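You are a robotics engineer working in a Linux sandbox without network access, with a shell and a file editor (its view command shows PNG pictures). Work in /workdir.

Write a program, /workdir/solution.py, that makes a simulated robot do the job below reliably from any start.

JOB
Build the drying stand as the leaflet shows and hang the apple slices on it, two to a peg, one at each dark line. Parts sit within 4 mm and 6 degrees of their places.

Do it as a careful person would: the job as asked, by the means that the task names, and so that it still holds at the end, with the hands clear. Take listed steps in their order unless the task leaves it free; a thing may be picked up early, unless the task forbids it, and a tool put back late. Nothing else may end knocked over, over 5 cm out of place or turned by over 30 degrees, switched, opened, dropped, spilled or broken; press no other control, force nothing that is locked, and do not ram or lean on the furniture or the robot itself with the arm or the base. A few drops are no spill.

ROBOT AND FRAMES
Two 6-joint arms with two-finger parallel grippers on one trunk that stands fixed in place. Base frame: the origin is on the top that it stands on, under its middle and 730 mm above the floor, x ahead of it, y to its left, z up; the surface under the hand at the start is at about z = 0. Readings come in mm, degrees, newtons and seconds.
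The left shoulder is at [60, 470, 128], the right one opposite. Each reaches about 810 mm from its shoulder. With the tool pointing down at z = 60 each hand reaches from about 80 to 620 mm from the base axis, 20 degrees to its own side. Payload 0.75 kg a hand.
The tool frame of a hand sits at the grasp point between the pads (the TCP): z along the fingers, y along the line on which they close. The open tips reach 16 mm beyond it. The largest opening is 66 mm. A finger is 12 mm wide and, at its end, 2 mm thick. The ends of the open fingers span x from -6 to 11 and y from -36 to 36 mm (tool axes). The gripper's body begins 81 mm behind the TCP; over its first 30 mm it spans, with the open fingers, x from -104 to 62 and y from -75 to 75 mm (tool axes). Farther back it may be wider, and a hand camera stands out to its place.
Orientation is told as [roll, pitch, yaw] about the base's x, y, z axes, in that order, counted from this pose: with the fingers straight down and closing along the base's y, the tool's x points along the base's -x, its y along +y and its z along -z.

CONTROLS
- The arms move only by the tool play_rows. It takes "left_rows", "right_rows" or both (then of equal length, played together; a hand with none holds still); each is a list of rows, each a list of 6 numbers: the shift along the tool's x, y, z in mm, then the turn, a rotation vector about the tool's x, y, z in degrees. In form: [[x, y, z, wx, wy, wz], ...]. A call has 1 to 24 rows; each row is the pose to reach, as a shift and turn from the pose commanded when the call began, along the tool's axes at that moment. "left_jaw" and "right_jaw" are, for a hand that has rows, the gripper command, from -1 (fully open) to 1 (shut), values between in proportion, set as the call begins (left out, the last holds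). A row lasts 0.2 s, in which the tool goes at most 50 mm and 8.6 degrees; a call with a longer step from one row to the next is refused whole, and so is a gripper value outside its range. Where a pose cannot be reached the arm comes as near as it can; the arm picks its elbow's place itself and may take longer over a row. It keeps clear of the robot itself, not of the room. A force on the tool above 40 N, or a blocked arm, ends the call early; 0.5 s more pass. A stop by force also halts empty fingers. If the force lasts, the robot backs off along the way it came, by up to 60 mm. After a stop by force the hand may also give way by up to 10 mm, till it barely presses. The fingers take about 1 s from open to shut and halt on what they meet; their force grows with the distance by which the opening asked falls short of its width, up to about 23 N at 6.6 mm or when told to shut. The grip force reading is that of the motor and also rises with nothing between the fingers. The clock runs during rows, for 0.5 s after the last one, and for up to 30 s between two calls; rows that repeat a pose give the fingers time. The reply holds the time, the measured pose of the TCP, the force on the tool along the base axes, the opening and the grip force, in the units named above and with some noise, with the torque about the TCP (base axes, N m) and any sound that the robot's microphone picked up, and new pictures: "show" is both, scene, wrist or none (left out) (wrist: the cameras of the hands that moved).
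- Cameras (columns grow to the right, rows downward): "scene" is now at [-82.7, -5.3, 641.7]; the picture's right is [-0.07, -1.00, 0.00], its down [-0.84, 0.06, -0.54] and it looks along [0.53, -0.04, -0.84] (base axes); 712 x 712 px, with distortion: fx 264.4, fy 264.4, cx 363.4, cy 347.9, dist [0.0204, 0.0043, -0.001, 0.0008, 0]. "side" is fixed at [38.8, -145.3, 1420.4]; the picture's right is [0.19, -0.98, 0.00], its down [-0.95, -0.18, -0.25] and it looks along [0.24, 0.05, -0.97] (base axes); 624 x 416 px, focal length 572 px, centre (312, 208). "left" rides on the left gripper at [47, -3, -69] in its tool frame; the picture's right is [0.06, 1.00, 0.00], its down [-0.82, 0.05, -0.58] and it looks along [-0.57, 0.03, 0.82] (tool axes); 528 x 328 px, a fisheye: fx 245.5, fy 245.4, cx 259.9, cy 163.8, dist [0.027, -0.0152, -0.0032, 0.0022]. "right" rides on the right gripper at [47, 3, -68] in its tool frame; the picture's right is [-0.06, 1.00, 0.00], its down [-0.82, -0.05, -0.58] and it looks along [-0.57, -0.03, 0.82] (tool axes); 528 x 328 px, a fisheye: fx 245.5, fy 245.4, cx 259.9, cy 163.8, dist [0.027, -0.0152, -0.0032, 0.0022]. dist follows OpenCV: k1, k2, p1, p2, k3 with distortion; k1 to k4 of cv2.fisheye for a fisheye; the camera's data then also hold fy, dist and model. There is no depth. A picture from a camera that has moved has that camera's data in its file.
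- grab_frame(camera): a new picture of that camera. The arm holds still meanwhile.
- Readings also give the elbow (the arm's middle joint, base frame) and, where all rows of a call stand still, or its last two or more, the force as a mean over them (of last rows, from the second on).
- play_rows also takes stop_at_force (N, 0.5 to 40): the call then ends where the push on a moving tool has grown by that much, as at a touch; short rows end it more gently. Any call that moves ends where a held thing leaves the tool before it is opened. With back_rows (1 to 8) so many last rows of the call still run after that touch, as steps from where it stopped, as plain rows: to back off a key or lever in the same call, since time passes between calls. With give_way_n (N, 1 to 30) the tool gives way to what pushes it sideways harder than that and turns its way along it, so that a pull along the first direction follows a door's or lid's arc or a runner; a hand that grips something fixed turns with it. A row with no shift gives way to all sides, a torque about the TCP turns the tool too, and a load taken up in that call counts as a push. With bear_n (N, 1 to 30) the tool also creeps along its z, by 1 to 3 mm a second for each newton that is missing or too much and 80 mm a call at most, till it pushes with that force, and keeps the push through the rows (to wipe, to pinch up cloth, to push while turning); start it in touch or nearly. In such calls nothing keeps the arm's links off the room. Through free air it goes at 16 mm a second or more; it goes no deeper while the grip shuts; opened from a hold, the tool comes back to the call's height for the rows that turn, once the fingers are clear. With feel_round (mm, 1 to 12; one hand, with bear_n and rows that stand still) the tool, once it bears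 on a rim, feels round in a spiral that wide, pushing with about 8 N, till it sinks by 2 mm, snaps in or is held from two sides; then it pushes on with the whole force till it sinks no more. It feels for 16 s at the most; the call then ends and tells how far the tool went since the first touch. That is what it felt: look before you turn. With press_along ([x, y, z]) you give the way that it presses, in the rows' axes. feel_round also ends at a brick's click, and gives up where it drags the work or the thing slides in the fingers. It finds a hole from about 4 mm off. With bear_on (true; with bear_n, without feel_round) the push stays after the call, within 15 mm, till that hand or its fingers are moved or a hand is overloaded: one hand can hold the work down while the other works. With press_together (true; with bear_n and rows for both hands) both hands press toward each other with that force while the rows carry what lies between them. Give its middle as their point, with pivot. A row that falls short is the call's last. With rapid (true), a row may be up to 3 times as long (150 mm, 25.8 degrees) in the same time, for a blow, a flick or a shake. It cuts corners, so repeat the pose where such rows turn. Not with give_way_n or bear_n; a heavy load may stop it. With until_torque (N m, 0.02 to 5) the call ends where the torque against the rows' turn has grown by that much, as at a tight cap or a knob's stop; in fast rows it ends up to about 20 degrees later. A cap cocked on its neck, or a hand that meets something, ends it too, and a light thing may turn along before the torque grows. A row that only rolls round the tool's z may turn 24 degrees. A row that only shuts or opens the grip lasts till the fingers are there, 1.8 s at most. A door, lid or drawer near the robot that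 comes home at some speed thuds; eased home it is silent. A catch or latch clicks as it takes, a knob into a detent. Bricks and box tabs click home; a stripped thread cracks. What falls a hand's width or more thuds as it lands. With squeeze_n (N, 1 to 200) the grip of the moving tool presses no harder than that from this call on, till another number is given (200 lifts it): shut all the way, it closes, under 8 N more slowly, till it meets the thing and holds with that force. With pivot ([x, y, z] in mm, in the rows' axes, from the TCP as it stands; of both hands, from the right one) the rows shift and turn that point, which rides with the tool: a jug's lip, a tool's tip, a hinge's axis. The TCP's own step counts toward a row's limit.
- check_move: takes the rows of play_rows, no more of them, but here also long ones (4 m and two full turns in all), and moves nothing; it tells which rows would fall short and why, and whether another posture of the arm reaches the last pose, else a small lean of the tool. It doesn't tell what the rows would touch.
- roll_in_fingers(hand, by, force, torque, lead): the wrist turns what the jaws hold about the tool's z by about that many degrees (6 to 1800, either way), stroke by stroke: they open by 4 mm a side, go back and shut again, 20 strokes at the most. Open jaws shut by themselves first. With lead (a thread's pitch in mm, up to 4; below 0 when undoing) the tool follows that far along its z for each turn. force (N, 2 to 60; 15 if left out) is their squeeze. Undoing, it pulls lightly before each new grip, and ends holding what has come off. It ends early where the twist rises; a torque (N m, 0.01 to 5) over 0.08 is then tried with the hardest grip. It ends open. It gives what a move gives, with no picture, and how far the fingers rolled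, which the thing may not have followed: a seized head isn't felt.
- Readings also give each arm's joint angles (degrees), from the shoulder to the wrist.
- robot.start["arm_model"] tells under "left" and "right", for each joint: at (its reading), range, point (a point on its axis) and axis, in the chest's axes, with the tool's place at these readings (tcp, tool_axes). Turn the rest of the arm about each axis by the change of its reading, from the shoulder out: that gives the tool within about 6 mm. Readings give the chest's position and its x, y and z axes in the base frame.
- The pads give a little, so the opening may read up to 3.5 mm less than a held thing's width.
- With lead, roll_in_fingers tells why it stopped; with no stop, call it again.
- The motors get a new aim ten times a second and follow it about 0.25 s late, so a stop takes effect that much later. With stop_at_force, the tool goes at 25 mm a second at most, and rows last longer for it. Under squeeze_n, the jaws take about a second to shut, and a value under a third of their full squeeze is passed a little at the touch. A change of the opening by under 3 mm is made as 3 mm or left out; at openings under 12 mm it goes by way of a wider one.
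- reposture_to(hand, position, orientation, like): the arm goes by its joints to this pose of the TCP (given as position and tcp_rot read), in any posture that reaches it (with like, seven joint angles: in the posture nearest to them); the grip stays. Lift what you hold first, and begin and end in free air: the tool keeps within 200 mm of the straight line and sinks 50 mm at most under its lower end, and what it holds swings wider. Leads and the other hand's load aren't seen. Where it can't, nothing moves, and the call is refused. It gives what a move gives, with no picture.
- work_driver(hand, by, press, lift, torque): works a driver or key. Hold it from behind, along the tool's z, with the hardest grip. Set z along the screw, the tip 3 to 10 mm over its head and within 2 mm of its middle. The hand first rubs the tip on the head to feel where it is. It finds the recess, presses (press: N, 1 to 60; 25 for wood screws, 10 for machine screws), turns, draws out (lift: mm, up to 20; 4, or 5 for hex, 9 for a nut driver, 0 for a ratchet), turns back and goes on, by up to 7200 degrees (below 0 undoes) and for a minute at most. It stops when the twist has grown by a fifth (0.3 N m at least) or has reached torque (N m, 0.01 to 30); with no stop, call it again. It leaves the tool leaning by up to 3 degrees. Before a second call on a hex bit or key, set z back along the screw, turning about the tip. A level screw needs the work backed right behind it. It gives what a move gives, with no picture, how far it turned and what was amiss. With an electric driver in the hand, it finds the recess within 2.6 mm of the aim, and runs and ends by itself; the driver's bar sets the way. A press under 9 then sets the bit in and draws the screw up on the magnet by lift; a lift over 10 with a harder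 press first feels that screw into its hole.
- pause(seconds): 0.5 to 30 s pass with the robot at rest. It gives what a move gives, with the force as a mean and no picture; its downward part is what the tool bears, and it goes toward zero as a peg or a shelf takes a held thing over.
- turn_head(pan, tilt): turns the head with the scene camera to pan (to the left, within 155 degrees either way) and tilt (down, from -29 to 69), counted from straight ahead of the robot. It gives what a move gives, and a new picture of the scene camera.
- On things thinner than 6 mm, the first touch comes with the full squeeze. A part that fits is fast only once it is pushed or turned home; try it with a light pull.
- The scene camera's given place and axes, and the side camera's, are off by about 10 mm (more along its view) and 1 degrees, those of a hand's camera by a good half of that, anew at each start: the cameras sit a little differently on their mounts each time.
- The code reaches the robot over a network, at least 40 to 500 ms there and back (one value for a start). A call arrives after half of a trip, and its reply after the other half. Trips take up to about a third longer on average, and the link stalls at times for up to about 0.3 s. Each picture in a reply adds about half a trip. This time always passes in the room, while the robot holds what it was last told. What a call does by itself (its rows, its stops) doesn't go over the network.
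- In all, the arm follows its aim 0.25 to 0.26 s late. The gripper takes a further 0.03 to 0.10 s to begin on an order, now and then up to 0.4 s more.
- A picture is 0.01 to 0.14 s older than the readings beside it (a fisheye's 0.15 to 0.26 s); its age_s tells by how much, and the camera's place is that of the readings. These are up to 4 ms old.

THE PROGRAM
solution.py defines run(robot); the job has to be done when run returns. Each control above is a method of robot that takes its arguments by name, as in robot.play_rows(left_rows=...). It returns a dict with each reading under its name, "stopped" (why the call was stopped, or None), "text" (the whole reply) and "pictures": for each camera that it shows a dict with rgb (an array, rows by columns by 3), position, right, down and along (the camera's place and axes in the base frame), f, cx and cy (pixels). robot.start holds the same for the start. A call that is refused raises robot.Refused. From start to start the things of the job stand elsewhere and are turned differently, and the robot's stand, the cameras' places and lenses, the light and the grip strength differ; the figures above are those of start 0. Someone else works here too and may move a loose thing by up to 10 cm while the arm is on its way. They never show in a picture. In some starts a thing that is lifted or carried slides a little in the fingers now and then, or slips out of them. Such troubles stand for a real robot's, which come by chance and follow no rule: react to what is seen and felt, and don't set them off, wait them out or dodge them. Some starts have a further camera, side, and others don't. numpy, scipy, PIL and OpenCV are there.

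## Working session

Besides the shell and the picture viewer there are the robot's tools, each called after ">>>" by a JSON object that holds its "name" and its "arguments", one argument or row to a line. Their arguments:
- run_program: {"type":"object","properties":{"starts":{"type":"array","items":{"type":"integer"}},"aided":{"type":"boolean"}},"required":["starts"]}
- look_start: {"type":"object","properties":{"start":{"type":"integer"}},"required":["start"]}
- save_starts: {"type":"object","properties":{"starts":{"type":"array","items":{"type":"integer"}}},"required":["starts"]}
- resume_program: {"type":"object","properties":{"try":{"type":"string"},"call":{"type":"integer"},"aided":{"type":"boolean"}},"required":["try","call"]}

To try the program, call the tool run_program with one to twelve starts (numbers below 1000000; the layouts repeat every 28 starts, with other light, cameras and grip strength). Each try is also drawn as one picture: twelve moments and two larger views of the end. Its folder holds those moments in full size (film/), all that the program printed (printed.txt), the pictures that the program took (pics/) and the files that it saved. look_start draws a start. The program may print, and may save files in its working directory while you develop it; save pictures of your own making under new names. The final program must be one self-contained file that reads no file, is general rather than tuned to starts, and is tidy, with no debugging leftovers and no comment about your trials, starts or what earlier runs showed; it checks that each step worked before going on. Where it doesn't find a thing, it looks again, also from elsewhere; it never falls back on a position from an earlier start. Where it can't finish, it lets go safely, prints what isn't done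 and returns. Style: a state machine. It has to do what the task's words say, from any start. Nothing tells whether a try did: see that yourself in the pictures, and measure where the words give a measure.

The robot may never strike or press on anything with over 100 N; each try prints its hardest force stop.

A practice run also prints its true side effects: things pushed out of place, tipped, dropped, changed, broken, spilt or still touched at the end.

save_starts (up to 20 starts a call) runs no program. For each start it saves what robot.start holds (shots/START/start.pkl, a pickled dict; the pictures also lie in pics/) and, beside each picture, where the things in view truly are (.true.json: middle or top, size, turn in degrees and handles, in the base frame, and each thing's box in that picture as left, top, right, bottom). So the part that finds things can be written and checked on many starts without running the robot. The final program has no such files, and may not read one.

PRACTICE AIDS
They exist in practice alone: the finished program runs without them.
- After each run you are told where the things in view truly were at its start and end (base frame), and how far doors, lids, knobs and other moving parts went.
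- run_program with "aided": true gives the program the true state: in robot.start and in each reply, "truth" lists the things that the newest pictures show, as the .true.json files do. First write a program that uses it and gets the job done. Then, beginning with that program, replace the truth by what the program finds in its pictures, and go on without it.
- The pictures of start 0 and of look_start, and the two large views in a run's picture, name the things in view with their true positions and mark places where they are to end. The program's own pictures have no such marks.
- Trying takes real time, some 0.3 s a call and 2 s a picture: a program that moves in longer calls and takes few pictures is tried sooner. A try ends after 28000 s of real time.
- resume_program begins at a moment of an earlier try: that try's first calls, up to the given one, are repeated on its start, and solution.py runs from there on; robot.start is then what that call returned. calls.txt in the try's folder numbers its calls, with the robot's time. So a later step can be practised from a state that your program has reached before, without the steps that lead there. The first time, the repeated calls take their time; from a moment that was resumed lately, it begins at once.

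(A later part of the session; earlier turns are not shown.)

```bash
cd /workdir; sed -n 1,330p src/i_job.py
```

```text
from h_grips import *

# ---------------------------------------------------------------- the job

PARKED = {hand: shift(290, SHOULDER[hand][Y], 320) @ TOOL_DOWN for hand in HANDS}
SQUEEZE = {"mast": 200, "bar": 200, "peg": 200, "slice": 5}
FOUND_YAWS = {"foot": (0, 180), "rack": (0, 90), "rest": (0, 180), "bar": (0,), "mast": range(0, 180, 30)}
STORED = {"rest": {f"peg{i}": shift(x, 55.4, 27.4) for i, x in enumerate(REST_SLOTS)},
          "rack": {f"slice{i}": shift(x, y, 37.9) for i, (x, y) in enumerate(RACK_SLOTS)}}
STORED_PLAY = {"rest": spread((1.5, 3, 0.3), (0.2, 0.01, 1.2)), "rack": spread((1, 1, 0.3), (2, 0.01, 1))}
SEATED_PLAY = {"mast": spread((0.3, 0.3, 1), (0.7, 0.7, 0.8)), "bar": spread((0.4, 0.3, 0.5), (0.8, 1, 1)),
               "peg": spread((0.2, 1, 0.2), (1.3, 0.01, 1.3)), "slice": spread((0.7, 2, 0.4), (2, 0.01, 2))}
TIPS = {"mast": (0, 0, 0), "bar": (0, 0, -15), "peg": (0, TENON, 0), "slice": (0, 0, 0)}
GRIP_PLAY = spread((1.5, 0.4, 1.5), (1.5, 3, 1.5))
SURE, CERTAIN = 0.75, 0.85
HOME = 1.2
STROKES = {"mast": 13, "bar": 13, "peg": 8}
# How far toward the hand's camera a part is aimed at each try, as that camera judges range least well.
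AIM_OFFSETS = (0.5, 1.6, -0.4, 2.8, -1.6, 0.8, 4, -2.8)
PLACED = (4, 6)
WELL_PLACED = collections.defaultdict(lambda: (3, 5), peg=(2.2, 5))

State = enum.Enum("State", "PREPARE SURVEY TOUR CHOOSE PICK DECIDE HAND_OVER BRING LINE_UP THREAD PUSH WITHDRAW "
                           "RELEASE CHECK ADJUST SEEK PUT_DOWN INSPECT RECOVER GIVE_UP FINISH DONE")
MOST_VISITS = collections.defaultdict(lambda: 60, {State.RECOVER: 10, State.WITHDRAW: 16, State.HAND_OVER: 8,
                                                   State.GIVE_UP: 3, State.FINISH: 2})
WAYS_OUT = {State.GIVE_UP: State.FINISH, State.FINISH: State.DONE}
MOST_ADJUSTMENTS = 3


def lying_doubt(seat, shifts, degrees):
    """The covariance, in its own frame, of a thing that lies flat and may be shifted and turned so much."""
    into = adjoint(frame(seat[:3, :3].T))
    return into @ spread((shifts, shifts, 0.1), (0.05, 0.05, degrees)) @ into.T


def around(point, doubt):
    """A covariance that is told about a thing's point, in the thing's own frame."""
    return adjoint(shift(*point)) @ doubt @ adjoint(shift(*point)).T


def remoteness(pose):
    return np.linalg.norm(pose[:3, 3] - SHOULDER["right"])


class Job:
    """The state machine; each state is the method of its name and returns the next state."""

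    def __init__(self, robot):
        self.world = World()
        self.body = Body(robot, self.world)
        self.state, self.failed, self.visits = State.PREPARE, None, collections.Counter()
        self.order, self.filled = list(PLACES), {"ground": "foot"}
        self.misses = collections.defaultdict(collections.Counter)
        self.unchecked, self.lost, self.inspected = [], [], False
        self.goal = self.part = self.origin = self.plan = self.picture = None
        self.hand, self.grip, self.engaged, self.offset, self.stalls = None, None, False, np.zeros(3), 0

    def step(self):
        """Runs the current state. Trouble leads to recovery, and too many tries at one place to giving up."""
        self.visits[self.goal, self.state] += 1
        if self.visits[self.goal, self.state] > MOST_VISITS[self.state]:
            self.state = WAYS_OUT.get(self.state, State.GIVE_UP)
            return
        try:
            self.state = getattr(self, self.state.name.lower())()
        except (Trouble, self.body.robot.Refused, np.linalg.LinAlgError) as trouble:
            print(f"Trouble in {self.state.name}: {trouble}")
            self.failed = self.state
            self.state = self.state if self.state in WAYS_OUT else State.RECOVER

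    def undone(self):
        return [goal for goal in self.order
                if goal not in self.filled or goal in self.unchecked or self.misplaced(goal, PLACED)]

    # ------------------------------------------------------------ seeing

    @property
    def place(self):
        return PLACES[self.goal]

    @property
    def base(self):
        return self.filled[self.place.on]

    def root(self, name):
        return name if self.world.parent[name] in (None, *HANDS) else self.root(self.world.parent[name])

    def unsettle(self, name, share=1):
        """Allows for a thing's having moved: within its play, or a little in the fingers or on the table."""
        world = self.world
        if world.parent[name] in HANDS:
            into = adjoint(inverse(world.seat[name]))
            doubt = into @ GRIP_PLAY @ into.T
        elif world.parent[name] is None:
            doubt = lying_doubt(world.seat[name], 2, 0.7 + 100 / SHAPES[kind_of(name)].size)
        else:
            doubt = SEATED_PLAY[kind_of(name)]
        world.loosen(name, doubt * share ** 2)

    def shake(self, name, share=1):
        for member in self.world.family(self.root(name)):
            self.unsettle(member, share)

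    def look(self, hand, *names):
        """Matches these things, each with all that is joined to it, in a new picture of the hand's camera."""
        world, camera = self.world, hand + " camera"
        self.picture, support = self.body.picture(camera), {}
        for name in names:
            start, best = world.state(), (-1, None, {})
            for share in (0, 1) if kind_of(name) == "slice" and world.parent[name] in HANDS else (0, 1, 3):
                world.restore(start)
                self.shake(name, share)
                found = world.match(camera, self.picture, world.family(self.root(name)))
                best = max(best, (self.evidence(name, found, name != self.part) - 0.06 * share, world.state(), found), key=lambda entry: entry[0])
                if best[0] >= SURE:
                    break
            world.restore(best[1])
            support.update(best[2])
        return support

    def expect(self, hand, *names):
        """Raises trouble unless each thing shows where it should; for one out of view, what it stands on must."""
        support = self.look(hand, *names)
        for name in names:
            if self.evidence(name, support, name != self.part) < IN_PLACE:
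                raise Trouble(f"the {name} is not where it should be")

    def evidence(self, name, support, indirect=True):
        """The support for a thing; if it is out of view and that will do, for the nearest thing that bears it."""
        if name in support or not indirect:
            return support.get(name, 0)
        return self.evidence(self.world.parent[name], support) if self.world.parent[name] else SURE

    def views(self, point, distance, sides):
        """Brings a free hand's camera to look at a point from each side in turn, and yields that hand."""
        for side in sides:
            for hand in sorted({*HANDS} - {self.hand}, key=lambda hand: np.linalg.norm(point - SHOULDER[hand])):
                if self.world.opening[hand] < OPEN - 6:
                    self.body.grip(hand, OPEN)
                tool = plan_view(self.world, hand, point, distance, side)
                if tool is not None:
                    self.park(OTHER[hand])
                    self.body.travel(hand, tool)
                    yield hand
                    break

    def misplaced(self, goal, limits=None):
        limits = limits or WELL_PLACED[PLACES[goal].kind]
        distance, angle = gap(PLACES[goal].seat, self.world.seat[self.filled[goal]])
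        return distance > limits[0] or angle > limits[1]

    def locate(self, hand):
        """The support for the part on its base: at its seat or, if that fits clearly better, along the way in."""
        world, place = self.world, self.place
        support = self.look(hand, self.part).get(self.part, 0)
        if support < CERTAIN and not world.children(self.part):
            start = world.state()
            outs = (4, 8, 12, 17) if place.kind != "slice" else (-8, -4, 4, 8) if support >= IN_PLACE else range(-34, 35, 5)
            seats = [shift(*place.out * out) @ place.seat for out in outs]
            other = world.choose(hand + " camera", self.picture, self.part, self.base, seats, SEATED_PLAY[place.kind])
            if other.get(self.part, 0) > min(CERTAIN, max(support + 0.25, IN_PLACE)) and other[self.part] > support + 0.1:
                return other[self.part]
            world.restore(start)
        return support

    def lose(self, name):
        """Notes that a part, and all that it bore, has to be sought."""
        world = self.world
        for member in world.family(name):
            if world.parent[member] not in STORED:
                world.put(member, None, world.pose(member), spread(1, 1))
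            self.filled = {goal: part for goal, part in self.filled.items() if part != member}
            self.lost += [member] * (member not in self.lost)
        self.unchecked = [goal for goal in self.unchecked if goal in self.filled]

    # ------------------------------------------------------------ moving

    def park(self, hand):
        if gap(self.world.pose(hand), PARKED[hand])[0] > 40:
            self.body.travel(hand, PARKED[hand])

    def take(self):
        """Comes up to the part as planned, looking on the way, and shuts the fingers on it. Tells what it sat on, and how."""
        world, body, name, hand, grip = self.world, self.body, self.part, self.plan.hand, self.plan.grip
        hold = self.plan.copy @ grip.pose
        body.grip(hand, grip.opening)
        body.travel(hand, world.pose(name) @ hold @ shift(z=-60))
        self.expect(hand, name)
        body.slide(hand, world.pose(name) @ hold @ shift(z=-25))
        self.expect(hand, name)
        body.slide(hand, world.pose(name) @ hold @ shift(z=-8))
        body.settle(hand, world.pose(name) @ hold, within=(1.5, 1, 1.5))
        body.relax(hand)
        if not self.holds(hand, grip):
            raise Trouble(f"the fingers missed the {name}")
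        self.shake(name, 0.5)
        origin = world.parent[name], world.seat[name]
        world.put(name, hand, inverse(grip.pose), np.zeros((6, 6)))
        self.unsettle(name)
        self.hand, self.grip, self.offset, self.inspected = hand, grip, np.zeros(3), False
        return origin

    def holds(self, hand, grip):
        """Shuts the fingers and tells whether they stop at the part's width."""
        for _ in range(2):
            self.body.grip(hand, 0, SQUEEZE[kind_of(self.part)])
        return -4 < self.world.opening[hand] - grip.width < 3

    def let_go(self, parent, seat, doubt):
        """Opens the fingers, takes it that the part now sits so, and backs off."""
        hand = self.hand
        self.body.relax(hand)
        self.body.grip(hand, self.grip.opening)
        self.world.put(self.part, parent, seat, doubt)
        self.hand, self.engaged = None, False
        self.body.slide(hand, self.world.pose(hand) @ shift(z=-60))

    def way_on(self):
        """The best plan for the held part, as it now sits in the fingers."""
        world = self.world
        self.grip = self.grip._replace(pose=inverse(world.seat[self.part]))
        return plan_putting(world, self.hand, self.part, self.grip, self.place, world.pose(self.base), self.misses[self.goal])

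    def aim(self, out):
        """The tool pose that holds the part so far out from its seat."""
        return (self.world.pose(self.base) @ shift(*self.offset) @ way_in(self.place, self.plan.copy, self.plan.slant, out)
                @ inverse(self.world.seat[self.part]))

    def from_seat(self, name):
        """Where something is from the place's seat: how far out along the way in, and its offset across that."""
        offset = (inverse(self.world.pose(self.base)) @ self.world.pose(name) - self.place.seat)[:3, 3]
        return offset @ self.place.out, offset - self.place.out * (offset @ self.place.out)

    def tip(self):
        """The end of the held part that meets the place first, in the tool's frame and with the place's axes."""
        return self.world.seat[self.part] @ inverse(self.plan.copy) @ shift(*TIPS[self.place.kind])

    def creep(self, out):
        """Brings the part on to so far out, and tells by how much its tip is then off the way in."""
        along, tool, tip = abs(self.place.out), self.aim(out), self.tip()
        self.body.creep(self.hand, tool, tip, np.r_[0.15 + 0.85 * along, (0.7 + along) * DEG])
        return np.linalg.norm((inverse(tool @ tip) @ self.world.pose(self.hand) @ tip)[:3, 3] * (1 - along))

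    def gauge(self):
        """Looks how far out the part still is after it has touched its place; once in, it keeps to the line it found."""
        self.shake(self.base)
        self.unsettle(self.part, 0.3)
        self.expect(self.hand, self.base, self.part)
        out, across = self.from_seat(self.part)
        if self.place.kind == "peg" and out < self.place.depth - 4:
            self.offset = np.clip(across, -2.5, 2.5)
        return out

    def wiggle(self, tool):
        """Circles the pushed part about the way in, and twists a peg as far as the arm may, to free it from the rim."""
        world, seat = self.world, self.world.seat[self.part] @ inverse(self.plan.copy)
        across, postures = np.cross(self.place.out, (1, 0, 0)), []
        for phase in np.linspace(0, 4 * np.pi, 25):
            size = min(phase, 4 * np.pi - phase, 2) / 2
            sway = shift(*1.5 * size * (np.cos(phase) * across + (np.sin(phase), 0, 0)))
            for degrees in (10, 6, 3, 0) if self.place.kind == "peg" else (0,):
                joints = world.joints_for(self.hand, tool @ seat @ sway @ turn(Y, degrees * DEG * np.sin(phase / 2))
                                          @ inverse(seat))
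                if leeway(joints) > 3:
                    break
            postures.append(joints)
        self.body.follow(self.hand, postures, 12 if self.place.kind == "peg" else 2, False)

    # ------------------------------------------------------------ states: getting to know the table

    def prepare(self):
        """Learns where each hand's camera sits from the fingers in its picture, and clears the head's view."""
        world, body, start = self.world, self.body, self.body.robot.start
        world.put("scene", "head", np.eye(4), HEAD_MOUNT)
        for hand in HANDS:
            picture = Picture(start["pictures"][hand])
            world.put(hand + " camera", hand, inverse(read_tool(start, hand)) @ picture.pose, CAMERA_MOUNT)
            world.match(hand + " camera", picture, [hand])
        for hand in HANDS:
            body.anchor(hand, solve(hand, shift(*world.pose(hand)[:2, 3], PARKED[hand][Z, 3]) @ TOOL_DOWN))
            body.slide(hand, PARKED[hand], 40)
        body.robot.turn_head(pan=0, tilt=63)
        return State.SURVEY

    def survey(self):
        """Finds, from the head, all that is not known yet or has been moved."""
        world, picture = self.world, self.body.picture("scene")
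        astray = [name for name in FOUND_YAWS if name not in world.seat or world.parent[name] is None
                  and world.match("scene", picture, world.family(name)).get(name, 1) < IN_PLACE]
        for name in {"mast", "bar"} & {*astray} & {*world.seat}:
            astray.remove(name)
            self.lose(name)
        search = Search(picture, world.pose("scene"))
        outline = search.table_outline()
        search.keep_to(outline)
        if "leaflet" not in world.seat:
            world.table = outline
            world.put("leaflet", None, search.leaflet(), spread(1, 1))
        search.blank(world, [name for name in world.things() if self.root(name) not in astray + self.lost])
        for name in astray:
            old = world.seat.get(name)
            found = find([search], name, LYING[name][:1])
            if not found:
                raise Trouble(f"the {name} is nowhere to be seen")
            seats = [found[0] @ turn(Z, yaw * DEG) for yaw in FOUND_YAWS[name]]
            if old is not None:
                seats = [min(seats + [seat @ HALF_TURNS[1] for seat in seats], key=lambda seat: gap(old, seat)[1])]
            for child, seat in STORED.get(name, {}).items() if old is None else ():
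                world.put(child, name, seat, STORED_PLAY[name])
            world.choose("scene", picture, name, None, seats, lying_doubt(found[0], 20, 12 if name == "mast" else 3))
            search.eye = world.pose("scene")
            search.blank(world, world.family(name))
        return State.CHOOSE if self.goal else State.TOUR

    def tour(self):
        """Looks at the things from close by, which also teaches the arms' errors."""
        world, body = self.world, self.body
        for hand, sights in (("left", ("rest", "foot", "rest")), ("right", ("rack", "foot", "bar", "foot"))):
            for number, name in enumerate(sights):
                point = world.pose(name)[:3, 3] + 20 * UP
                side = unit(SHOULDER[hand] - point) * (0.6, 0.6, 0) + UP + turn(Z, 2.0 * number)[:3, 0] * 0.5
                tool = plan_view(world, hand, point, 230 if number else 320, side)
                if tool is not None:
                    body.travel(hand, tool)
                    picture = body.picture(hand + " camera")
                    if not number:
                        seat = world.seat[name]
                        world.choose(hand + " camera", picture, name, None,
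                                     [seat @ turn(Z, yaw * DEG) for yaw in FOUND_YAWS[name]], lying_doubt(seat, 8, 2))
```

```bash
cd /workdir; sed -n 330,640p src/i_job.py
```

```text
                                     [seat @ turn(Z, yaw * DEG) for yaw in FOUND_YAWS[name]], lying_doubt(seat, 8, 2))
                    for other in dict.fromkeys((name, *FOUND_YAWS)):
                        if number or other != name:
                            world.match(hand + " camera", picture, world.family(other))
                    picture.hidden[:] = 0
                    world.match(hand + " camera", picture, [hand])
            self.park(hand)
        self.order = working_order(world.pose("foot"))
        return State.CHOOSE

    # ------------------------------------------------------------ states: one part after the other

    def choose(self):
        world = self.world
        if self.hand:
            return State.DECIDE
        if self.unchecked or self.lost:
            return State.CHECK if self.unchecked else State.SEEK
        for self.goal in self.order:
            if self.goal not in self.filled:
                first_slice = self.place.kind == "slice" and "slice" not in map(kind_of, self.filled.values())
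                return State.INSPECT if first_slice and not self.inspected else State.PICK
        return State.FINISH if self.inspected else State.INSPECT

    def pick(self):
        """Lifts the nearest spare part that can be brought to the place; strays go first."""
        world = self.world
        spare = [name for name in world.things() if kind_of(name) == self.place.kind and name not in self.filled.values()]
        for name in sorted(spare, key=lambda name: (world.parent[name] in STORED, remoteness(world.pose(name)))):
            self.part, self.plan = name, plan_picking(world, name, self.place, world.pose(self.base), self.misses[self.goal])
            if np.isfinite(self.plan.cost):
                break
        else:
            raise Trouble(f"no hand can bring a {self.place.kind} to the {self.goal}")
        self.park(OTHER[self.plan.hand])
        self.origin = self.take()
        self.body.slide(self.hand, shift(z=LIFT) @ world.pose(self.hand))
        self.expect(self.hand, self.part)
        return State.DECIDE

    def decide(self):
        self.plan = self.way_on()
        if np.isinf(self.plan.cost):
            return State.PUT_DOWN
        return State.BRING if self.plan.hand == self.hand else State.HAND_OVER

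    def hand_over(self):
        world, body, giver, held = self.world, self.body, self.hand, self.grip
        meeting = plan_meeting(world, giver, self.part, held, self.plan.grip)
        if meeting is None:
            return State.PUT_DOWN
        body.travel(giver, meeting[0])
        body.relax(giver)
        self.unsettle(self.part, 0.5)
        self.expect(giver, self.part)
        self.plan = self.plan._replace(copy=meeting[1])
        self.take()
        body.grip(giver, held.opening)
        body.slide(giver, world.pose(giver) @ shift(z=-60))
        self.park(giver)
        self.expect(self.hand, self.part)
        return State.DECIDE

    def bring(self):
        self.body.travel(self.hand, self.aim(self.place.depth + STAND_OFF))
        self.unsettle(self.part, 0.5 if self.place.kind == "slice" else 1)
        self.expect(self.hand, self.base, self.part)
        return State.LINE_UP

    def line_up(self):
        """Comes up to the place from straight ahead, so that no joint has to turn back at the last."""
        body, hand, depth = self.body, self.hand, self.place.depth
        toward_camera = unit(self.from_seat(hand + " camera")[1])
        self.offset = toward_camera * AIM_OFFSETS[self.misses[self.goal][hand] % len(AIM_OFFSETS)]
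        body.slide(hand, self.aim(depth + 14))
        self.unsettle(self.part, 0.2)
        self.expect(hand, self.base, self.part)
        body.slide(hand, self.aim(depth + 7), free=False)
        self.creep(depth + 5)
        self.unsettle(self.part, 0.2)
        self.expect(hand, self.base, self.part)
        for out in (3, 2, 1):
            if self.creep(depth + out) < (1.5 if self.place.kind == "slice" else 0.7):
                break
        self.engaged, self.stalls = True, 0
        return State.THREAD if self.place.kind == "slice" else State.PUSH

    def thread(self):
        """Leads a slice along its peg to its line."""
        self.offset = np.zeros(3)
        self.body.slide(self.hand, self.aim(6), 8)
        self.gauge()
        self.body.settle(self.hand, self.aim(0), self.tip(), 1.3 + abs(self.place.out))
        return State.RELEASE

    def push(self):
        """Makes one stroke, short enough not to tip the stand, and looks how far the part got."""
        place, (before, _) = self.place, self.from_seat(self.part)
        target = max(min(before, place.depth + 1) - STROKES[place.kind], -3)
        tool = self.aim(target)
        if before > place.depth - 1 and not self.stalls:
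            self.creep(target)
        else:
            self.body.slide(self.hand, tool, 3, False)
        after, stalled = self.gauge(), max(target + 4.5, 3)
        if stalled < after < place.depth + (0.3 if place.kind == "peg" else 4):
            self.wiggle(tool)
            after = self.gauge()
        self.stalls = self.stalls + 1 if after > min(stalled, before - 1) else 0
        if after < (3 if self.stalls else HOME):
            return State.RELEASE
        if self.stalls < 2 and after < place.depth - 0.3:
            return State.PUSH
        return State.RELEASE if after < 9 else State.WITHDRAW

    def withdraw(self):
        """Draws the part straight back for a new try, but lets go of one that is well in and will stay or sink home."""
        body, hand, place, (out, _) = self.body, self.hand, self.place, self.from_seat(self.part)
        if out < place.depth - 13 and (place.out[Z] or self.failed is State.WITHDRAW):
            self.failed = None
            return State.RELEASE
        self.engaged = out < place.depth - 13
        way = self.world.pose(self.base)[:3, :3] @ place.out * max(place.depth + 20 - out, 14)
        body.relax(hand)
        body.slide(hand, shift(*way) @ self.world.pose(hand), 5, False)
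        self.engaged = False
        self.misses[self.goal][hand] += 1
        self.gauge()
        return State.LINE_UP if self.way_on().hand == hand else State.DECIDE

    def release(self):
        hand, place, (out, _) = self.hand, self.place, self.from_seat(self.part)
        if place.kind == "slice" and self.failed is not State.RELEASE:
            self.body.slide(hand, shift(z=-HANG) @ self.world.true_tool(hand, self.body.drives[hand].aim), 4)
        self.filled[self.goal], self.failed = self.part, None
        self.unchecked.append(self.goal)
        self.shake(self.base)
        self.let_go(self.base, shift(*place.out * out * (place.out[Z] == 0)) @ place.seat,
                    SEATED_PLAY[place.kind] + spread(out * place.out[Z] * UP, 0))
        if self.locate(hand) >= IN_PLACE and not self.misplaced(self.goal):
            self.unchecked.pop()
        return State.CHOOSE

    def check(self):
        """Looks from other sides at a part that did not show at its place."""
        world, self.goal = self.world, self.unchecked[0]
        self.part, pose = self.filled[self.goal], world.pose(self.base) @ self.place.seat
        middle, sightings = carry(pose, [SHAPES[self.place.kind].middle])[0], []
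        sides = [pose[:3, :3] @ side for side in ((0.8, -0.5, 1), (-0.8, -0.5, 1), (0, -0.2, 1))]
        for hand in self.views(middle, 190, sides):
            world.put(self.part, self.base, self.place.seat, SEATED_PLAY[self.place.kind] * 2)
            support = self.locate(hand)
            if support >= IN_PLACE:
                sightings.append((support, self.misplaced(self.goal), world.seat[self.part]))
                if support >= CERTAIN and not sightings[-1][1]:
                    break
        self.unchecked.pop(0)
        if not sightings:
            self.lose(self.part)
            return State.CHOOSE
        _, misplaced, seat = max(sightings, key=lambda sighting: sighting[0] - 0.08 * sighting[1])
        world.put(self.part, self.base, seat, SEATED_PLAY[self.place.kind])
        mendable = not world.children(self.part) and self.visits[self.goal, State.ADJUST] < MOST_ADJUSTMENTS
        return State.ADJUST if misplaced and mendable else State.CHOOSE

    def adjust(self):
        """Takes a part again where it sits, to bring it right home."""
        self.plan = plan_retaking(self.world, self.part, self.place, self.world.pose(self.base))
        if np.isinf(self.plan.cost):
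            return State.CHOOSE
        self.unchecked.append(self.goal)
        self.park(OTHER[self.plan.hand])
        self.take()
        del self.filled[self.unchecked.pop()]
        self.engaged, self.stalls = True, 0
        self.gauge()
        return State.THREAD if self.place.kind == "slice" else State.PUSH

    def inspect(self):
        """Looks the whole stand over; parts that don't show at their places get a closer check."""
        pose, seen = self.world.pose("bar"), set()
        for hand in self.views(carry(pose, [(0, -60, 0)])[0], 280, [pose[:3, :3] @ (x, -0.5, 1) for x in (-0.5, 0.5)]):
            self.shake("bar", 0.5)
            seen |= {name for name, share in self.look(hand, "bar").items() if share >= IN_PLACE}
        self.unchecked = [goal for goal in self.order
                          if goal in self.filled and (self.filled[goal] not in seen or self.misplaced(goal))]
        self.inspected = True
        return State.CHOOSE

    # ------------------------------------------------------------ states: when something has gone wrong

    def recover(self):
        """Finds out what the fingers still hold, and gets both hands clear."""
        world, body = self.world, self.body
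        for hand in HANDS:
            body.relax(hand)
        if self.hand and not self.holds(self.hand, self.grip):
            pose = world.pose(self.part)
            height = (world.pose(self.origin[0]) @ self.origin[1])[Z, 3]
            world.put(self.part, None, shift(z=height - pose[Z, 3]) @ pose, spread(1, 1))
            self.hand, self.engaged = None, False
        if self.engaged:
            return State.RELEASE if self.failed is State.RELEASE else State.WITHDRAW
        if not self.hand and self.part and self.part not in self.filled.values():
            self.lose(self.part)
        for hand in sorted(HANDS, key=lambda hand: hand == self.hand):
            if hand != self.hand:
                body.grip(hand, min(max(world.opening[hand], 16) + 8, OPEN))
                if Space(world, hand, world.opening[hand]).clearance(solve(hand, world.pose(hand))) < TRAVEL_MARGIN:
                    body.slide(hand, world.pose(hand) @ shift(z=-50))
            self.park(hand)
        if self.hand:
            self.unsettle(self.part, 2)
            if self.look(self.hand, self.part).get(self.part, 0) < IN_PLACE:
                return State.PUT_DOWN
            if self.visits[self.goal, State.RECOVER] % 3 == 0:
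                self.unchecked += [self.place.on] * (self.place.on in PLACES)
                return State.PUT_DOWN
        return State.SURVEY

    def seek(self):
        """Looks from three sides for a lost part: where it was last, then wherever the head sees its like."""
        world, name = self.world, self.lost[0]
        kind, known = kind_of(name), [other for other in world.things() if other not in self.lost]
        for hand in HANDS:
            self.park(hand)
        overview = Search(self.body.picture("scene"), world.pose("scene"))
        overview.blank_for(kind, world, known)
        for guess in [world.pose(name)] + find([overview], kind, resting(kind), 2)[:4]:
            spot, searches = carry(guess, [SHAPES[kind].middle])[0] * (1, 1, 0) + 30 * UP, []
            sides = (turn(Z, RANDOM.uniform(0, 2) + np.array([0, 2.1, 4.2])) @ (0.6, 0, 1, 0))[:, :3]
            for hand in self.views(spot, 190 + 1.3 * SHAPES[kind].size, sides):
                if self.look(hand, *STORED, "foot").get(name, 0) >= SURE:
                    self.lost.remove(name)
                    return State.CHOOSE
                searches.append(Search(self.picture, world.pose(hand + " camera")))
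                searches[-1].blank_for(kind, world, known)
            if len(searches) > 1 and self.identify(name, searches, spot):
                self.lost.remove(name)
                return State.CHOOSE
        raise Trouble(f"the {name} is nowhere to be seen")

    def identify(self, name, searches, near):
        """Fits a part at each likely pose, and keeps the best if two of the pictures bear it out."""
        world, kind = self.world, kind_of(name)
        shape, known = SHAPES[kind], [other for other in world.things() if other not in self.lost]
        start, best = world.state(), (IN_PLACE + 0.05, None)

        def likely(pose):
            return world.has_room(kind, pose, known) and sum(search.has_colour(shape, pose) for search in searches) > 1

        for loose in (0, 1):
            poses = [*filter(likely, find(searches, kind, resting(kind), 8, loose, near))]
            for pose, flip in itertools.product(poses[:6], FLIPS[kind]):
                world.restore(start)
                doubt = spread(3, 4) if loose else lying_doubt(pose @ flip, 2, 3)
                world.put(name, None, pose @ flip, around(shape.middle, doubt + spread(0.04 * np.ptp(shape.bounds, axis=0), 0.3)))
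                supports = [self.recall(name, search) for search in searches * 2][len(searches):]
                if likely(world.seat[name]):
                    best = max(best, (np.mean(sorted(supports)[-2:]), world.seat[name]), key=lambda entry: entry[0])
        world.restore(start)
        if best[1] is not None:
            world.put(name, None, best[1], around(shape.middle, spread(2, 2)))
        return best[1] is not None

    def recall(self, name, search):
        """The support for a part in an earlier picture."""
        self.world.put("memory", None, search.eye, spread(1, 0.2))
        return self.world.match("memory", search.picture, [name], 0.4).get(name, 0)

    def put_down(self):
        """Sets the held part down, where it came from or on a free spot, to be taken anew."""
        world, body, hand, (parent, seat) = self.world, self.body, self.hand, self.origin
        home = world.pose(parent) @ seat
        pose = plan_laying(world, hand, self.part, self.grip, home)
        if pose is None:
            raise Trouble(f"there is no place to put the {self.part} down")
        parent = parent if parent in STORED and gap(pose, home)[0] < 1 else None
        seat = inverse(world.pose(parent)) @ pose

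        def tool(height):
            return shift(z=height) @ world.pose(parent) @ seat @ inverse(world.seat[self.part])

        body.travel(hand, tool(LIFT))
        if parent:
            self.expect(hand, parent)
        body.settle(hand, tool(24))
        body.slide(hand, tool(0), 4)
        self.let_go(parent, seat, STORED_PLAY.get(parent, spread(1, 1)))
        self.lose(self.part)
        return State.CHOOSE

    def give_up(self):
        if self.engaged and self.withdraw() is State.RELEASE:
            self.release()
        if self.hand:
            self.put_down()
        return State.FINISH

    def finish(self):
        for hand in {*HANDS} - {self.hand}:
            self.park(hand)
        return State.DONE


def run(robot):
    job = Job(robot)
    while job.state is not State.DONE:
        job.step()
    print("Not done: " + ", ".join(job.undone()) if job.undone() else "The stand is built and all slices hang at their lines.")
```

```bash
cd /workdir; cat dev/hook.py; cat dev/stub.py; cat dev/sv.py; cat dev/lk.py; cat dev/t63.py dev/t64.py; cat dev/ed.py; ls runs | tail -30; df -h /workdir | tail -1
```

```text
"""development wrapper: checkpoints, look dumps, terse log"""
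import sys,os,glob,pickle,time,traceback
sys.path[:0]=['/workdir/src','/workdir/dev','/workdir']
import numpy as np, i_job as J
from dv import overlay,show
import cv2
class Rec:
    def __init__(s,r): s.r=r;s.start=r.start;s.Refused=r.Refused;s.n=0;s.log=[];s.clock=r.start['clock'];s.truth=None
    def __getattr__(s,name):
        f=getattr(s.r,name)
        def g(**k):
            r=f(**k);s.n+=1;s.clock=r.get('clock',s.clock)
            if r.get('truth'): s.truth=r['truth']
            s.log.append((s.n,name,k,{a:b for a,b in r.items() if a not in('pictures','arm_model')}));return r
        return g
F=None
def P(*a): print(*a,file=F);F.flush()
def run(robot,stop=None,dump=True,tweak=None):
    global F
    F=open('log.txt','w');rec=Rec(robot);job=None;os.makedirs('ck',exist_ok=True);os.makedirs('lk',exist_ok=True)
    if robot.start['clock']>0.05:
        for f in sorted(glob.glob('/workdir/runs/*/ck/*.pkl'),key=os.path.getmtime,reverse=True):
            if abs(float(f.split('_')[-1][:-4])-robot.start['clock'])<0.06:
                rec.n,job=pickle.load(open(f,'rb'))
                if np.allclose(job.body.reply['right_position'],robot.start.get('right_position',job.body.reply['right_position']),atol=1): break
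                job=None
        if job is None: print('no checkpoint',robot.start['clock']);return
        job.body.robot=rec;P('resumed',f)
    else: job=J.Job(rec)
    m0=J.World.match;cnt=[0]
    def match(W,cam,pic,names,*a,**k):
        before=pickle.dumps(W) if dump else None;t=time.time()
        sup=m0(W,cam,pic,names,*a,**k);cnt[0]+=1
        P('   m%d c%d %s'%(cnt[0],rec.n,cam[0]),' '.join('%s:%.2f'%(n.replace('slice','s').replace('peg','p'),v) for n,v in sup.items()))
        if dump and (not a or dump>1):
            if not hasattr(pic,'file'):
                pic.file=os.path.abspath('lk/p%03d.pkl'%cnt[0]);d=dict(pic.__dict__,blurred={},rgb=pic.rgb.astype(np.uint8));pickle.dump(d,open(pic.file,'wb'))
            pickle.dump((before,cam,pic.file,names,{k:v for k,v in zip('p s e'.split(),W.state()[:3])},rec.truth),open('lk/m%03d.pkl'%cnt[0],'wb'))
        return sup
    J.World.match=match;J.print=P
    l0=J.Drive.learn
    def learn(d,b,a,mv):
        e=J.untwist(J.inverse(J.forward(d.hand,d.aim))@J.forward(d.hand,a))
        P('      c%d %s moved %.1f miss %.2f mm %.2f deg'%(rec.n,d.hand[0],J.gap(J.forward(d.hand,b),J.forward(d.hand,a))[0],np.linalg.norm(e[:3]),np.linalg.norm(e[3:])/J.DEG),((a-d.aim)/J.DEG).round(2),d.way.astype(int));l0(d,b,a,mv)
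    J.Drive.learn=learn
    def offset(j): return J.untwist(J.inverse(j.world.pose(j.base)@j.place.seat)@j.world.pose(j.part)@J.inverse(j.plan.copy)@J.shift(*J.TIPS[j.place.kind]))/np.repeat([1,J.DEG],3)-np.r_[J.TIPS[j.place.kind],0,0,0]
    g0=J.Job.gauge
    def gauge(j):
        r=g0(j);P('    ',offset(j).round(1),j.body.reply[j.hand+'_wrist_force']);return r
    J.Job.gauge=gauge
    l1=J.Job.locate
    def locate(j,h):
        r=l1(j,h);P('seated' if r>=J.IN_PLACE else 'unseen',(J.untwist(J.inverse(j.place.seat)@j.world.seat[j.part])/np.repeat([1,J.DEG],3)).round(1));return r
    J.Job.locate=locate
    if tweak: tweak(job)
    t0=time.time()
    try:
        while job.state!=J.State.DONE:
            job.body.robot=None;job.picture=None;job.body.reply={k:v for k,v in job.body.reply.items() if k!='pictures' or job.state==J.State.PREPARE}
            pickle.dump((rec.n,job),open('ck/%04d_%s_%.1f.pkl'%(rec.n,job.state.name,rec.clock),'wb'));job.body.robot=rec
            P('== c%d t%.0f real%.0f %s %s %s %s'%(rec.n,rec.clock,time.time()-t0,job.state.name,job.part,job.goal,job.hand))
            if stop and stop(job): break
            if job.state in(J.State.PUSH,J.State.THREAD): P('push',offset(job).round(1))
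            job.step()
    except Exception: P(traceback.format_exc());print(traceback.format_exc()[-400:])
    pickle.dump(rec.log,open('calls.pkl','wb'))
    P('undone',job.undone());print('undone',job.undone(),'end',job.state.name,len(job.filled)-1,'calls',rec.n,'real %.0f'%(time.time()-t0))
import sys
sys.path.insert(0, '/workdir/dev')
import hook


def run(robot):
    hook.run(robot)
"""offline replay of a survey: python sv.py RUN..."""
from ck import *
import json
from PIL import Image
def pic(d,name):
    j=json.load(open(f'{d}/pics/{name}.json'));j['rgb']=np.array(Image.open(f'{d}/pics/{name}.png').convert('RGB'));return j
class Fake:
    Refused=KeyError
    def __init__(s,p): s.p=p
    def grab_frame(s,camera): return {'pictures':{camera:s.p}}
def survey(d,verbose=True):
    j=pickle.load(open(sorted(glob.glob(d+'/ck/*SURVEY*'))[0],'rb'))[1]
    names=sorted(f.split('/')[-1][:-4] for f in glob.glob(d+'/pics/*scene.png'))
    j.body.robot=Fake(pic(d,names[2]));j.survey();return j,Picture(j.body.robot.p)
if __name__=='__main__':
    ims=[];m0=World.match
    for run in sys.argv[1:]:
        d=glob.glob(f'/workdir/runs/{run}*')[0]
        def match(W,cam,p,names,*a):
            if names==['foot']: ims.append(overlay(W,cam,p,names,1.5)[250:800,380:1068])
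            s=m0(W,cam,p,names,*a)
            if names==['foot']: ims.append(overlay(W,cam,p,names,1.5)[250:800,380:1068]);print(s,show(W.pose('foot')))
            return s
        World.match=match
        survey(d)
    mont(ims,'/workdir/v/a.png',4,0.6)
"""python lk.py RUN scale cols [crop=x0,y0,x1,y1] m1 m2r(raw) m3n(rematch) ..."""
from dv import *
import i_job,glob
def load(run,m):
    d=glob.glob(f'/workdir/runs/{run}*')[0]
    before,cam,pf,names,after,truth=pickle.load(open(f'{d}/lk/m{m:03d}.pkl','rb'));W=pickle.loads(before)
    p=Picture.__new__(Picture);p.__dict__=pickle.load(open(pf,'rb'));p.rgb=p.rgb.astype(np.float32)
    return W,cam,p,names,after,truth
if __name__=='__main__':
    run,sc,cols=sys.argv[1],float(sys.argv[2]),int(sys.argv[3]);ims=[];crop=None;lab=[]
    for a in sys.argv[4:]:
        if a.startswith('crop='): crop=[int(int(v)*sc) for v in a[5:].split(',')];continue
        W,cam,p,names,after,truth=load(run,int(a.rstrip('rnb')))
        if a[-1]=='n': print(a,{k:round(v,2) for k,v in W.match(cam,p,names).items()})
        elif a[-1]!='b': W.parent,W.seat,W.error=after['p'],after['s'],after['e']
        if a[-1]=='r': p.hidden[:]=0
        im=overlay(W,cam,p,[] if a[-1]=='r' else [n for n in W.things() if n!='leaflet'],sc)
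        ims.append(im[crop[1]:crop[3],crop[0]:crop[2]] if crop else im);lab.append(a)
    mont(ims,'/workdir/v/a.png',cols,1,labels=lab)
"""collect looks at held slices"""
from lk import *
import re
out=[]
for d in sorted(glob.glob('/workdir/runs/02[578]_*')):
    run=d.split('/')[-1];st='';seen=set()
    for l in open(d+'/log.txt'):
        if l.startswith('=='): st=l.split()[4]
        m=re.match(r' +m(\d+) c(\d+) [lr] s(\d):([\d.]+)$',l.rstrip())
        if m and st in('PICK','BRING','LINE_UP','THREAD','HAND_OVER'):
            try: W,cam,p,names,after,_=load(run,int(m[1]))
            except FileNotFoundError: continue
            if W.parent[names[0]] in HANDS and m[2] not in seen:
                seen.add(m[2]);out.append((run,int(m[1]),st,names[0],float(m[4])))
pickle.dump(out,open('/tmp/held.pkl','wb'));print(len(out))
from lk import *
L=pickle.load(open('/tmp/held.pkl','rb'))
def ends(W,cam,p,name):
    view=inverse(W.pose(cam))@W.pose(name)
    eye=inverse(view)[:3,3]*(1,0,1);r=np.linalg.norm(eye);half=np.arcsin(SLICE_RADIUS/r);mid=np.arctan2(-eye[X],-eye[Z])
    offs=np.arange(-40,41)*0.2*DEG;res=[]
    red=np.clip((p.tints(0.6)[...,0]-0.25)/0.25,0,1)
    for side in(-1,1):
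        a=mid+side*(half+offs)
        pts=eye+r*np.cos(half)*np.c_[np.sin(a),0*a,np.cos(a)]
        prof=np.mean([sample(red,p.pixels(carry(view,pts+(0,y,0)))) for y in(-1.2,0,1.2)],0)
        step=np.convolve(prof,np.r_[-np.ones(8),np.ones(8)]/8,'valid');i=step.argmax()
        res+=[(offs[i+7]/DEG+0.1),step[i]]
    return res
R=[]
for run,m,st,name,sup in L:
    W,cam,p,names,after,_=load(run,m);W.parent,W.seat,W.error=after['p'],after['s'],after['e']
    e=ends(W,cam,p,name);s=W.seat[name]
    if (inverse(W.pose(cam))@W.pose(name))[X,Y]<0: e=e[2:]+e[:2]
    R.append((run[-2:],m,st,name,sup,e,s[:3,3]))
pickle.dump(R,open('/tmp/ends.pkl','wb'))
for st in('PICK','BRING','LINE_UP','THREAD'):
    E=np.array([r[5] for r in R if r[2]==st]);print(st,len(E));print(np.percentile(E,[1,5,25,50,75,95,99],axis=0).T)
def sub(p,*pairs):
    p='/workdir/src/'+p if '/' not in p else p
    s=open(p).read()
    for a,b in pairs:
        if isinstance(a,tuple): a=s[s.index(a[0]):s.index(a[1],s.index(a[0])) if a[1] else None]
        assert s.count(a)==1,(p,a,s.count(a))
        s=s.replace(a,b)
    open(p,'w').write(s)
022_start60
022_start61
022_start62
022_start63
022_start64
023_start58
024_start58
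025_start58
025_start61
026_start56
026_start62
027_start65
027_start66
027_start67
027_start68
027_start69
027_start70
027_start71
027_start72
028_start73
028_start74
028_start75
028_start76
028_start77
028_start78
028_start79
028_start80
028_start81
028_start82
028_start83
/dev/vda        252G   14G   68G  17% /
```

```bash
cd /workdir; ls /tmp/*.pkl; cp -r src src_ctx8; cat dev/ck.py; cat dev/dv.py; cat dev/sm.py; grep -n "THREAD\|BRING\|LINE_UP" runs/028_start83/log.txt | sed -n 1,60p | tail -32
```

```text
/tmp/ends.pkl
/tmp/held.pkl
from dv import *
import glob,i_job as J
from i_job import *
def ck(run,tag):
    f=sorted(glob.glob(f'/workdir/runs/{run}*/ck/*{tag}*'))[0];return pickle.load(open(f,'rb'))[1]
def who(sp,q):
    out=[];B=sp.bodies
    for b in B:
        sp.bodies=[b];out.append(round(float(sp.clearance(q[None])[0]),1))
    sp.bodies=B;return out
import sys,pickle,time;sys.path[:0]=['/workdir/src','/workdir']
from d_world import *
from mont import mont
np.set_printoptions(precision=2,suppress=True,linewidth=200)
def overlay(W,cam,pic,names,sc=1.5):
    im=(255*(pic.rgb[...,::-1]/255.)**.75).astype(np.uint8);im[pic.hidden>0]=im[pic.hidden>0]//2+np.array([50,0,50],np.uint8)
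    im=cv2.resize(im,None,fx=sc,fy=sc,interpolation=cv2.INTER_CUBIC)
    if names:
        e=Edges(pic,W.bodies(cam,names),len(names))
        if len(e.body):
          off,st=e.measure(2)
          for p,o,s,c in zip(e.pixels,off,st,e.contrast):
            cv2.circle(im,tuple(((p+.5)*sc*16-8).astype(int)),int(8+sc*3),(0,255,0) if abs(o)<1.2 and s>10 else (0,0,255) if c>.1 else (255,128,0),-1,cv2.LINE_AA,4)
    return im
def tool(r,h): return frame(Rotation.from_euler('xyz',r[h+'_tcp_rot'],degrees=True).as_matrix(),r[h+'_position'])@TOOL_DOWN
def at(x,y,yaw,z=0): return shift(x,y,z)@turn(Z,yaw*DEG)
def show(M): return np.r_[M[:3,3],Rotation.from_matrix(M[:3,:3]).as_euler('xyz',degrees=True)]
"""terse summary of a run's log"""
import sys,glob,re
for d in sorted(sum((glob.glob(f'/workdir/runs/{a}*') for a in sys.argv[1:]),[])):
    print('#',d.split('/')[-1]);line='';lastm=''
    for l in open(d+'/log.txt'):
        l=l.rstrip()
        if l.startswith('=='):
            w=l.split();st=w[4]
            if st in('PICK','ADJUST'): print(line);line=f'{w[1]} '+'ADJUST '*(st=='ADJUST')+''.join(x[0] if not x.isdigit() else x for x in w[6:-1] if x not in('line','of','peg'))+' '
            elif st=='DECIDE': line+=w[-1][0].upper()
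            elif st in('HAND_OVER','LINE_UP','PUSH','THREAD','RECOVER','SEEK','CHECK','WITHDRAW','PUT_DOWN','INSPECT','GIVE_UP'): line+={'HAND_OVER':'>','LINE_UP':' l','PUSH':'p','THREAD':'t'}.get(st,' '+st)
        elif re.match(r' +m\d+ ',l): lastm=l.strip()
        elif re.match(r' +c\d+ |push',l): pass
        elif l.startswith('     ['):
            v=[float(x) for x in l[l.index('[')+1:l.index(']')].split()];line+='%.0f,'%(v[2] if re.match(r'c\d+ (ADJUST )?[sf] ',line) else -v[1])
        elif l.startswith('seated'): line+=' '+re.sub(r' +',' ',l[7:])
        elif l.startswith('unseen'): line+=' unseen<'+lastm[:60]+'>'
        else: line+='\n   !! '+l[:150]+(' <'+lastm[:110]+'>' if 'should be' in l else '')+'\n   '
    print(line)
375:== c267 t571 real756 LINE_UP slice4 inner line of peg 3 right
382:== c274 t580 real768 THREAD slice4 inner line of peg 3 right
389:Trouble in THREAD: the right arm was stopped: stopped in row 7 (right hand): the held thing left the tool; the commanded pose is now the measured one
832:== c364 t875 real1081 BRING peg0 hole 1 right
836:== c368 t891 real1101 LINE_UP peg0 hole 1 right
878:== c401 t954 real1183 BRING peg2 hole 2 left
882:== c403 t959 real1189 LINE_UP peg2 hole 2 left
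919:== c435 t1021 real1271 BRING peg3 hole 4 right
923:== c438 t1029 real1281 LINE_UP peg3 hole 4 right
978:== c479 t1111 real1409 BRING slice0 inner line of peg 3 right
984:Trouble in BRING: the peg1 is not where it should be
994:== c490 t1137 real1450 BRING slice0 inner line of peg 3 right
1001:== c493 t1148 real1466 LINE_UP slice0 inner line of peg 3 right
1007:== c499 t1157 real1479 THREAD slice0 inner line of peg 3 right
1030:== c520 t1198 real1532 BRING slice5 inner line of peg 1 right
1034:== c524 t1214 real1556 LINE_UP slice5 inner line of peg 1 right
1040:== c530 t1222 real1570 THREAD slice5 inner line of peg 1 right
1063:== c551 t1265 real1631 BRING slice1 inner line of peg 4 right
1067:== c554 t1276 real1649 LINE_UP slice1 inner line of peg 4 right
1074:== c560 t1284 real1662 THREAD slice1 inner line of peg 4 right
1098:== c581 t1326 real1717 BRING slice6 inner line of peg 2 right
1102:== c585 t1341 real1739 LINE_UP slice6 inner line of peg 2 right
1108:== c591 t1350 real1751 THREAD slice6 inner line of peg 2 right
1131:== c612 t1392 real1802 BRING slice2 outer line of peg 3 right
1135:== c615 t1404 real1820 LINE_UP slice2 outer line of peg 3 right
1141:== c621 t1412 real1833 THREAD slice2 outer line of peg 3 right
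1164:== c642 t1453 real1880 BRING slice7 outer line of peg 1 right
1168:== c646 t1467 real1900 LINE_UP slice7 outer line of peg 1 right
1174:== c652 t1474 real1912 THREAD slice7 outer line of peg 1 right
1201:== c673 t1516 real1959 BRING slice3 outer line of peg 4 right
1205:== c676 t1528 real1977 LINE_UP slice3 outer line of peg 4 right
1211:== c682 t1535 real1990 THREAD slice3 outer line of peg 4 right
```

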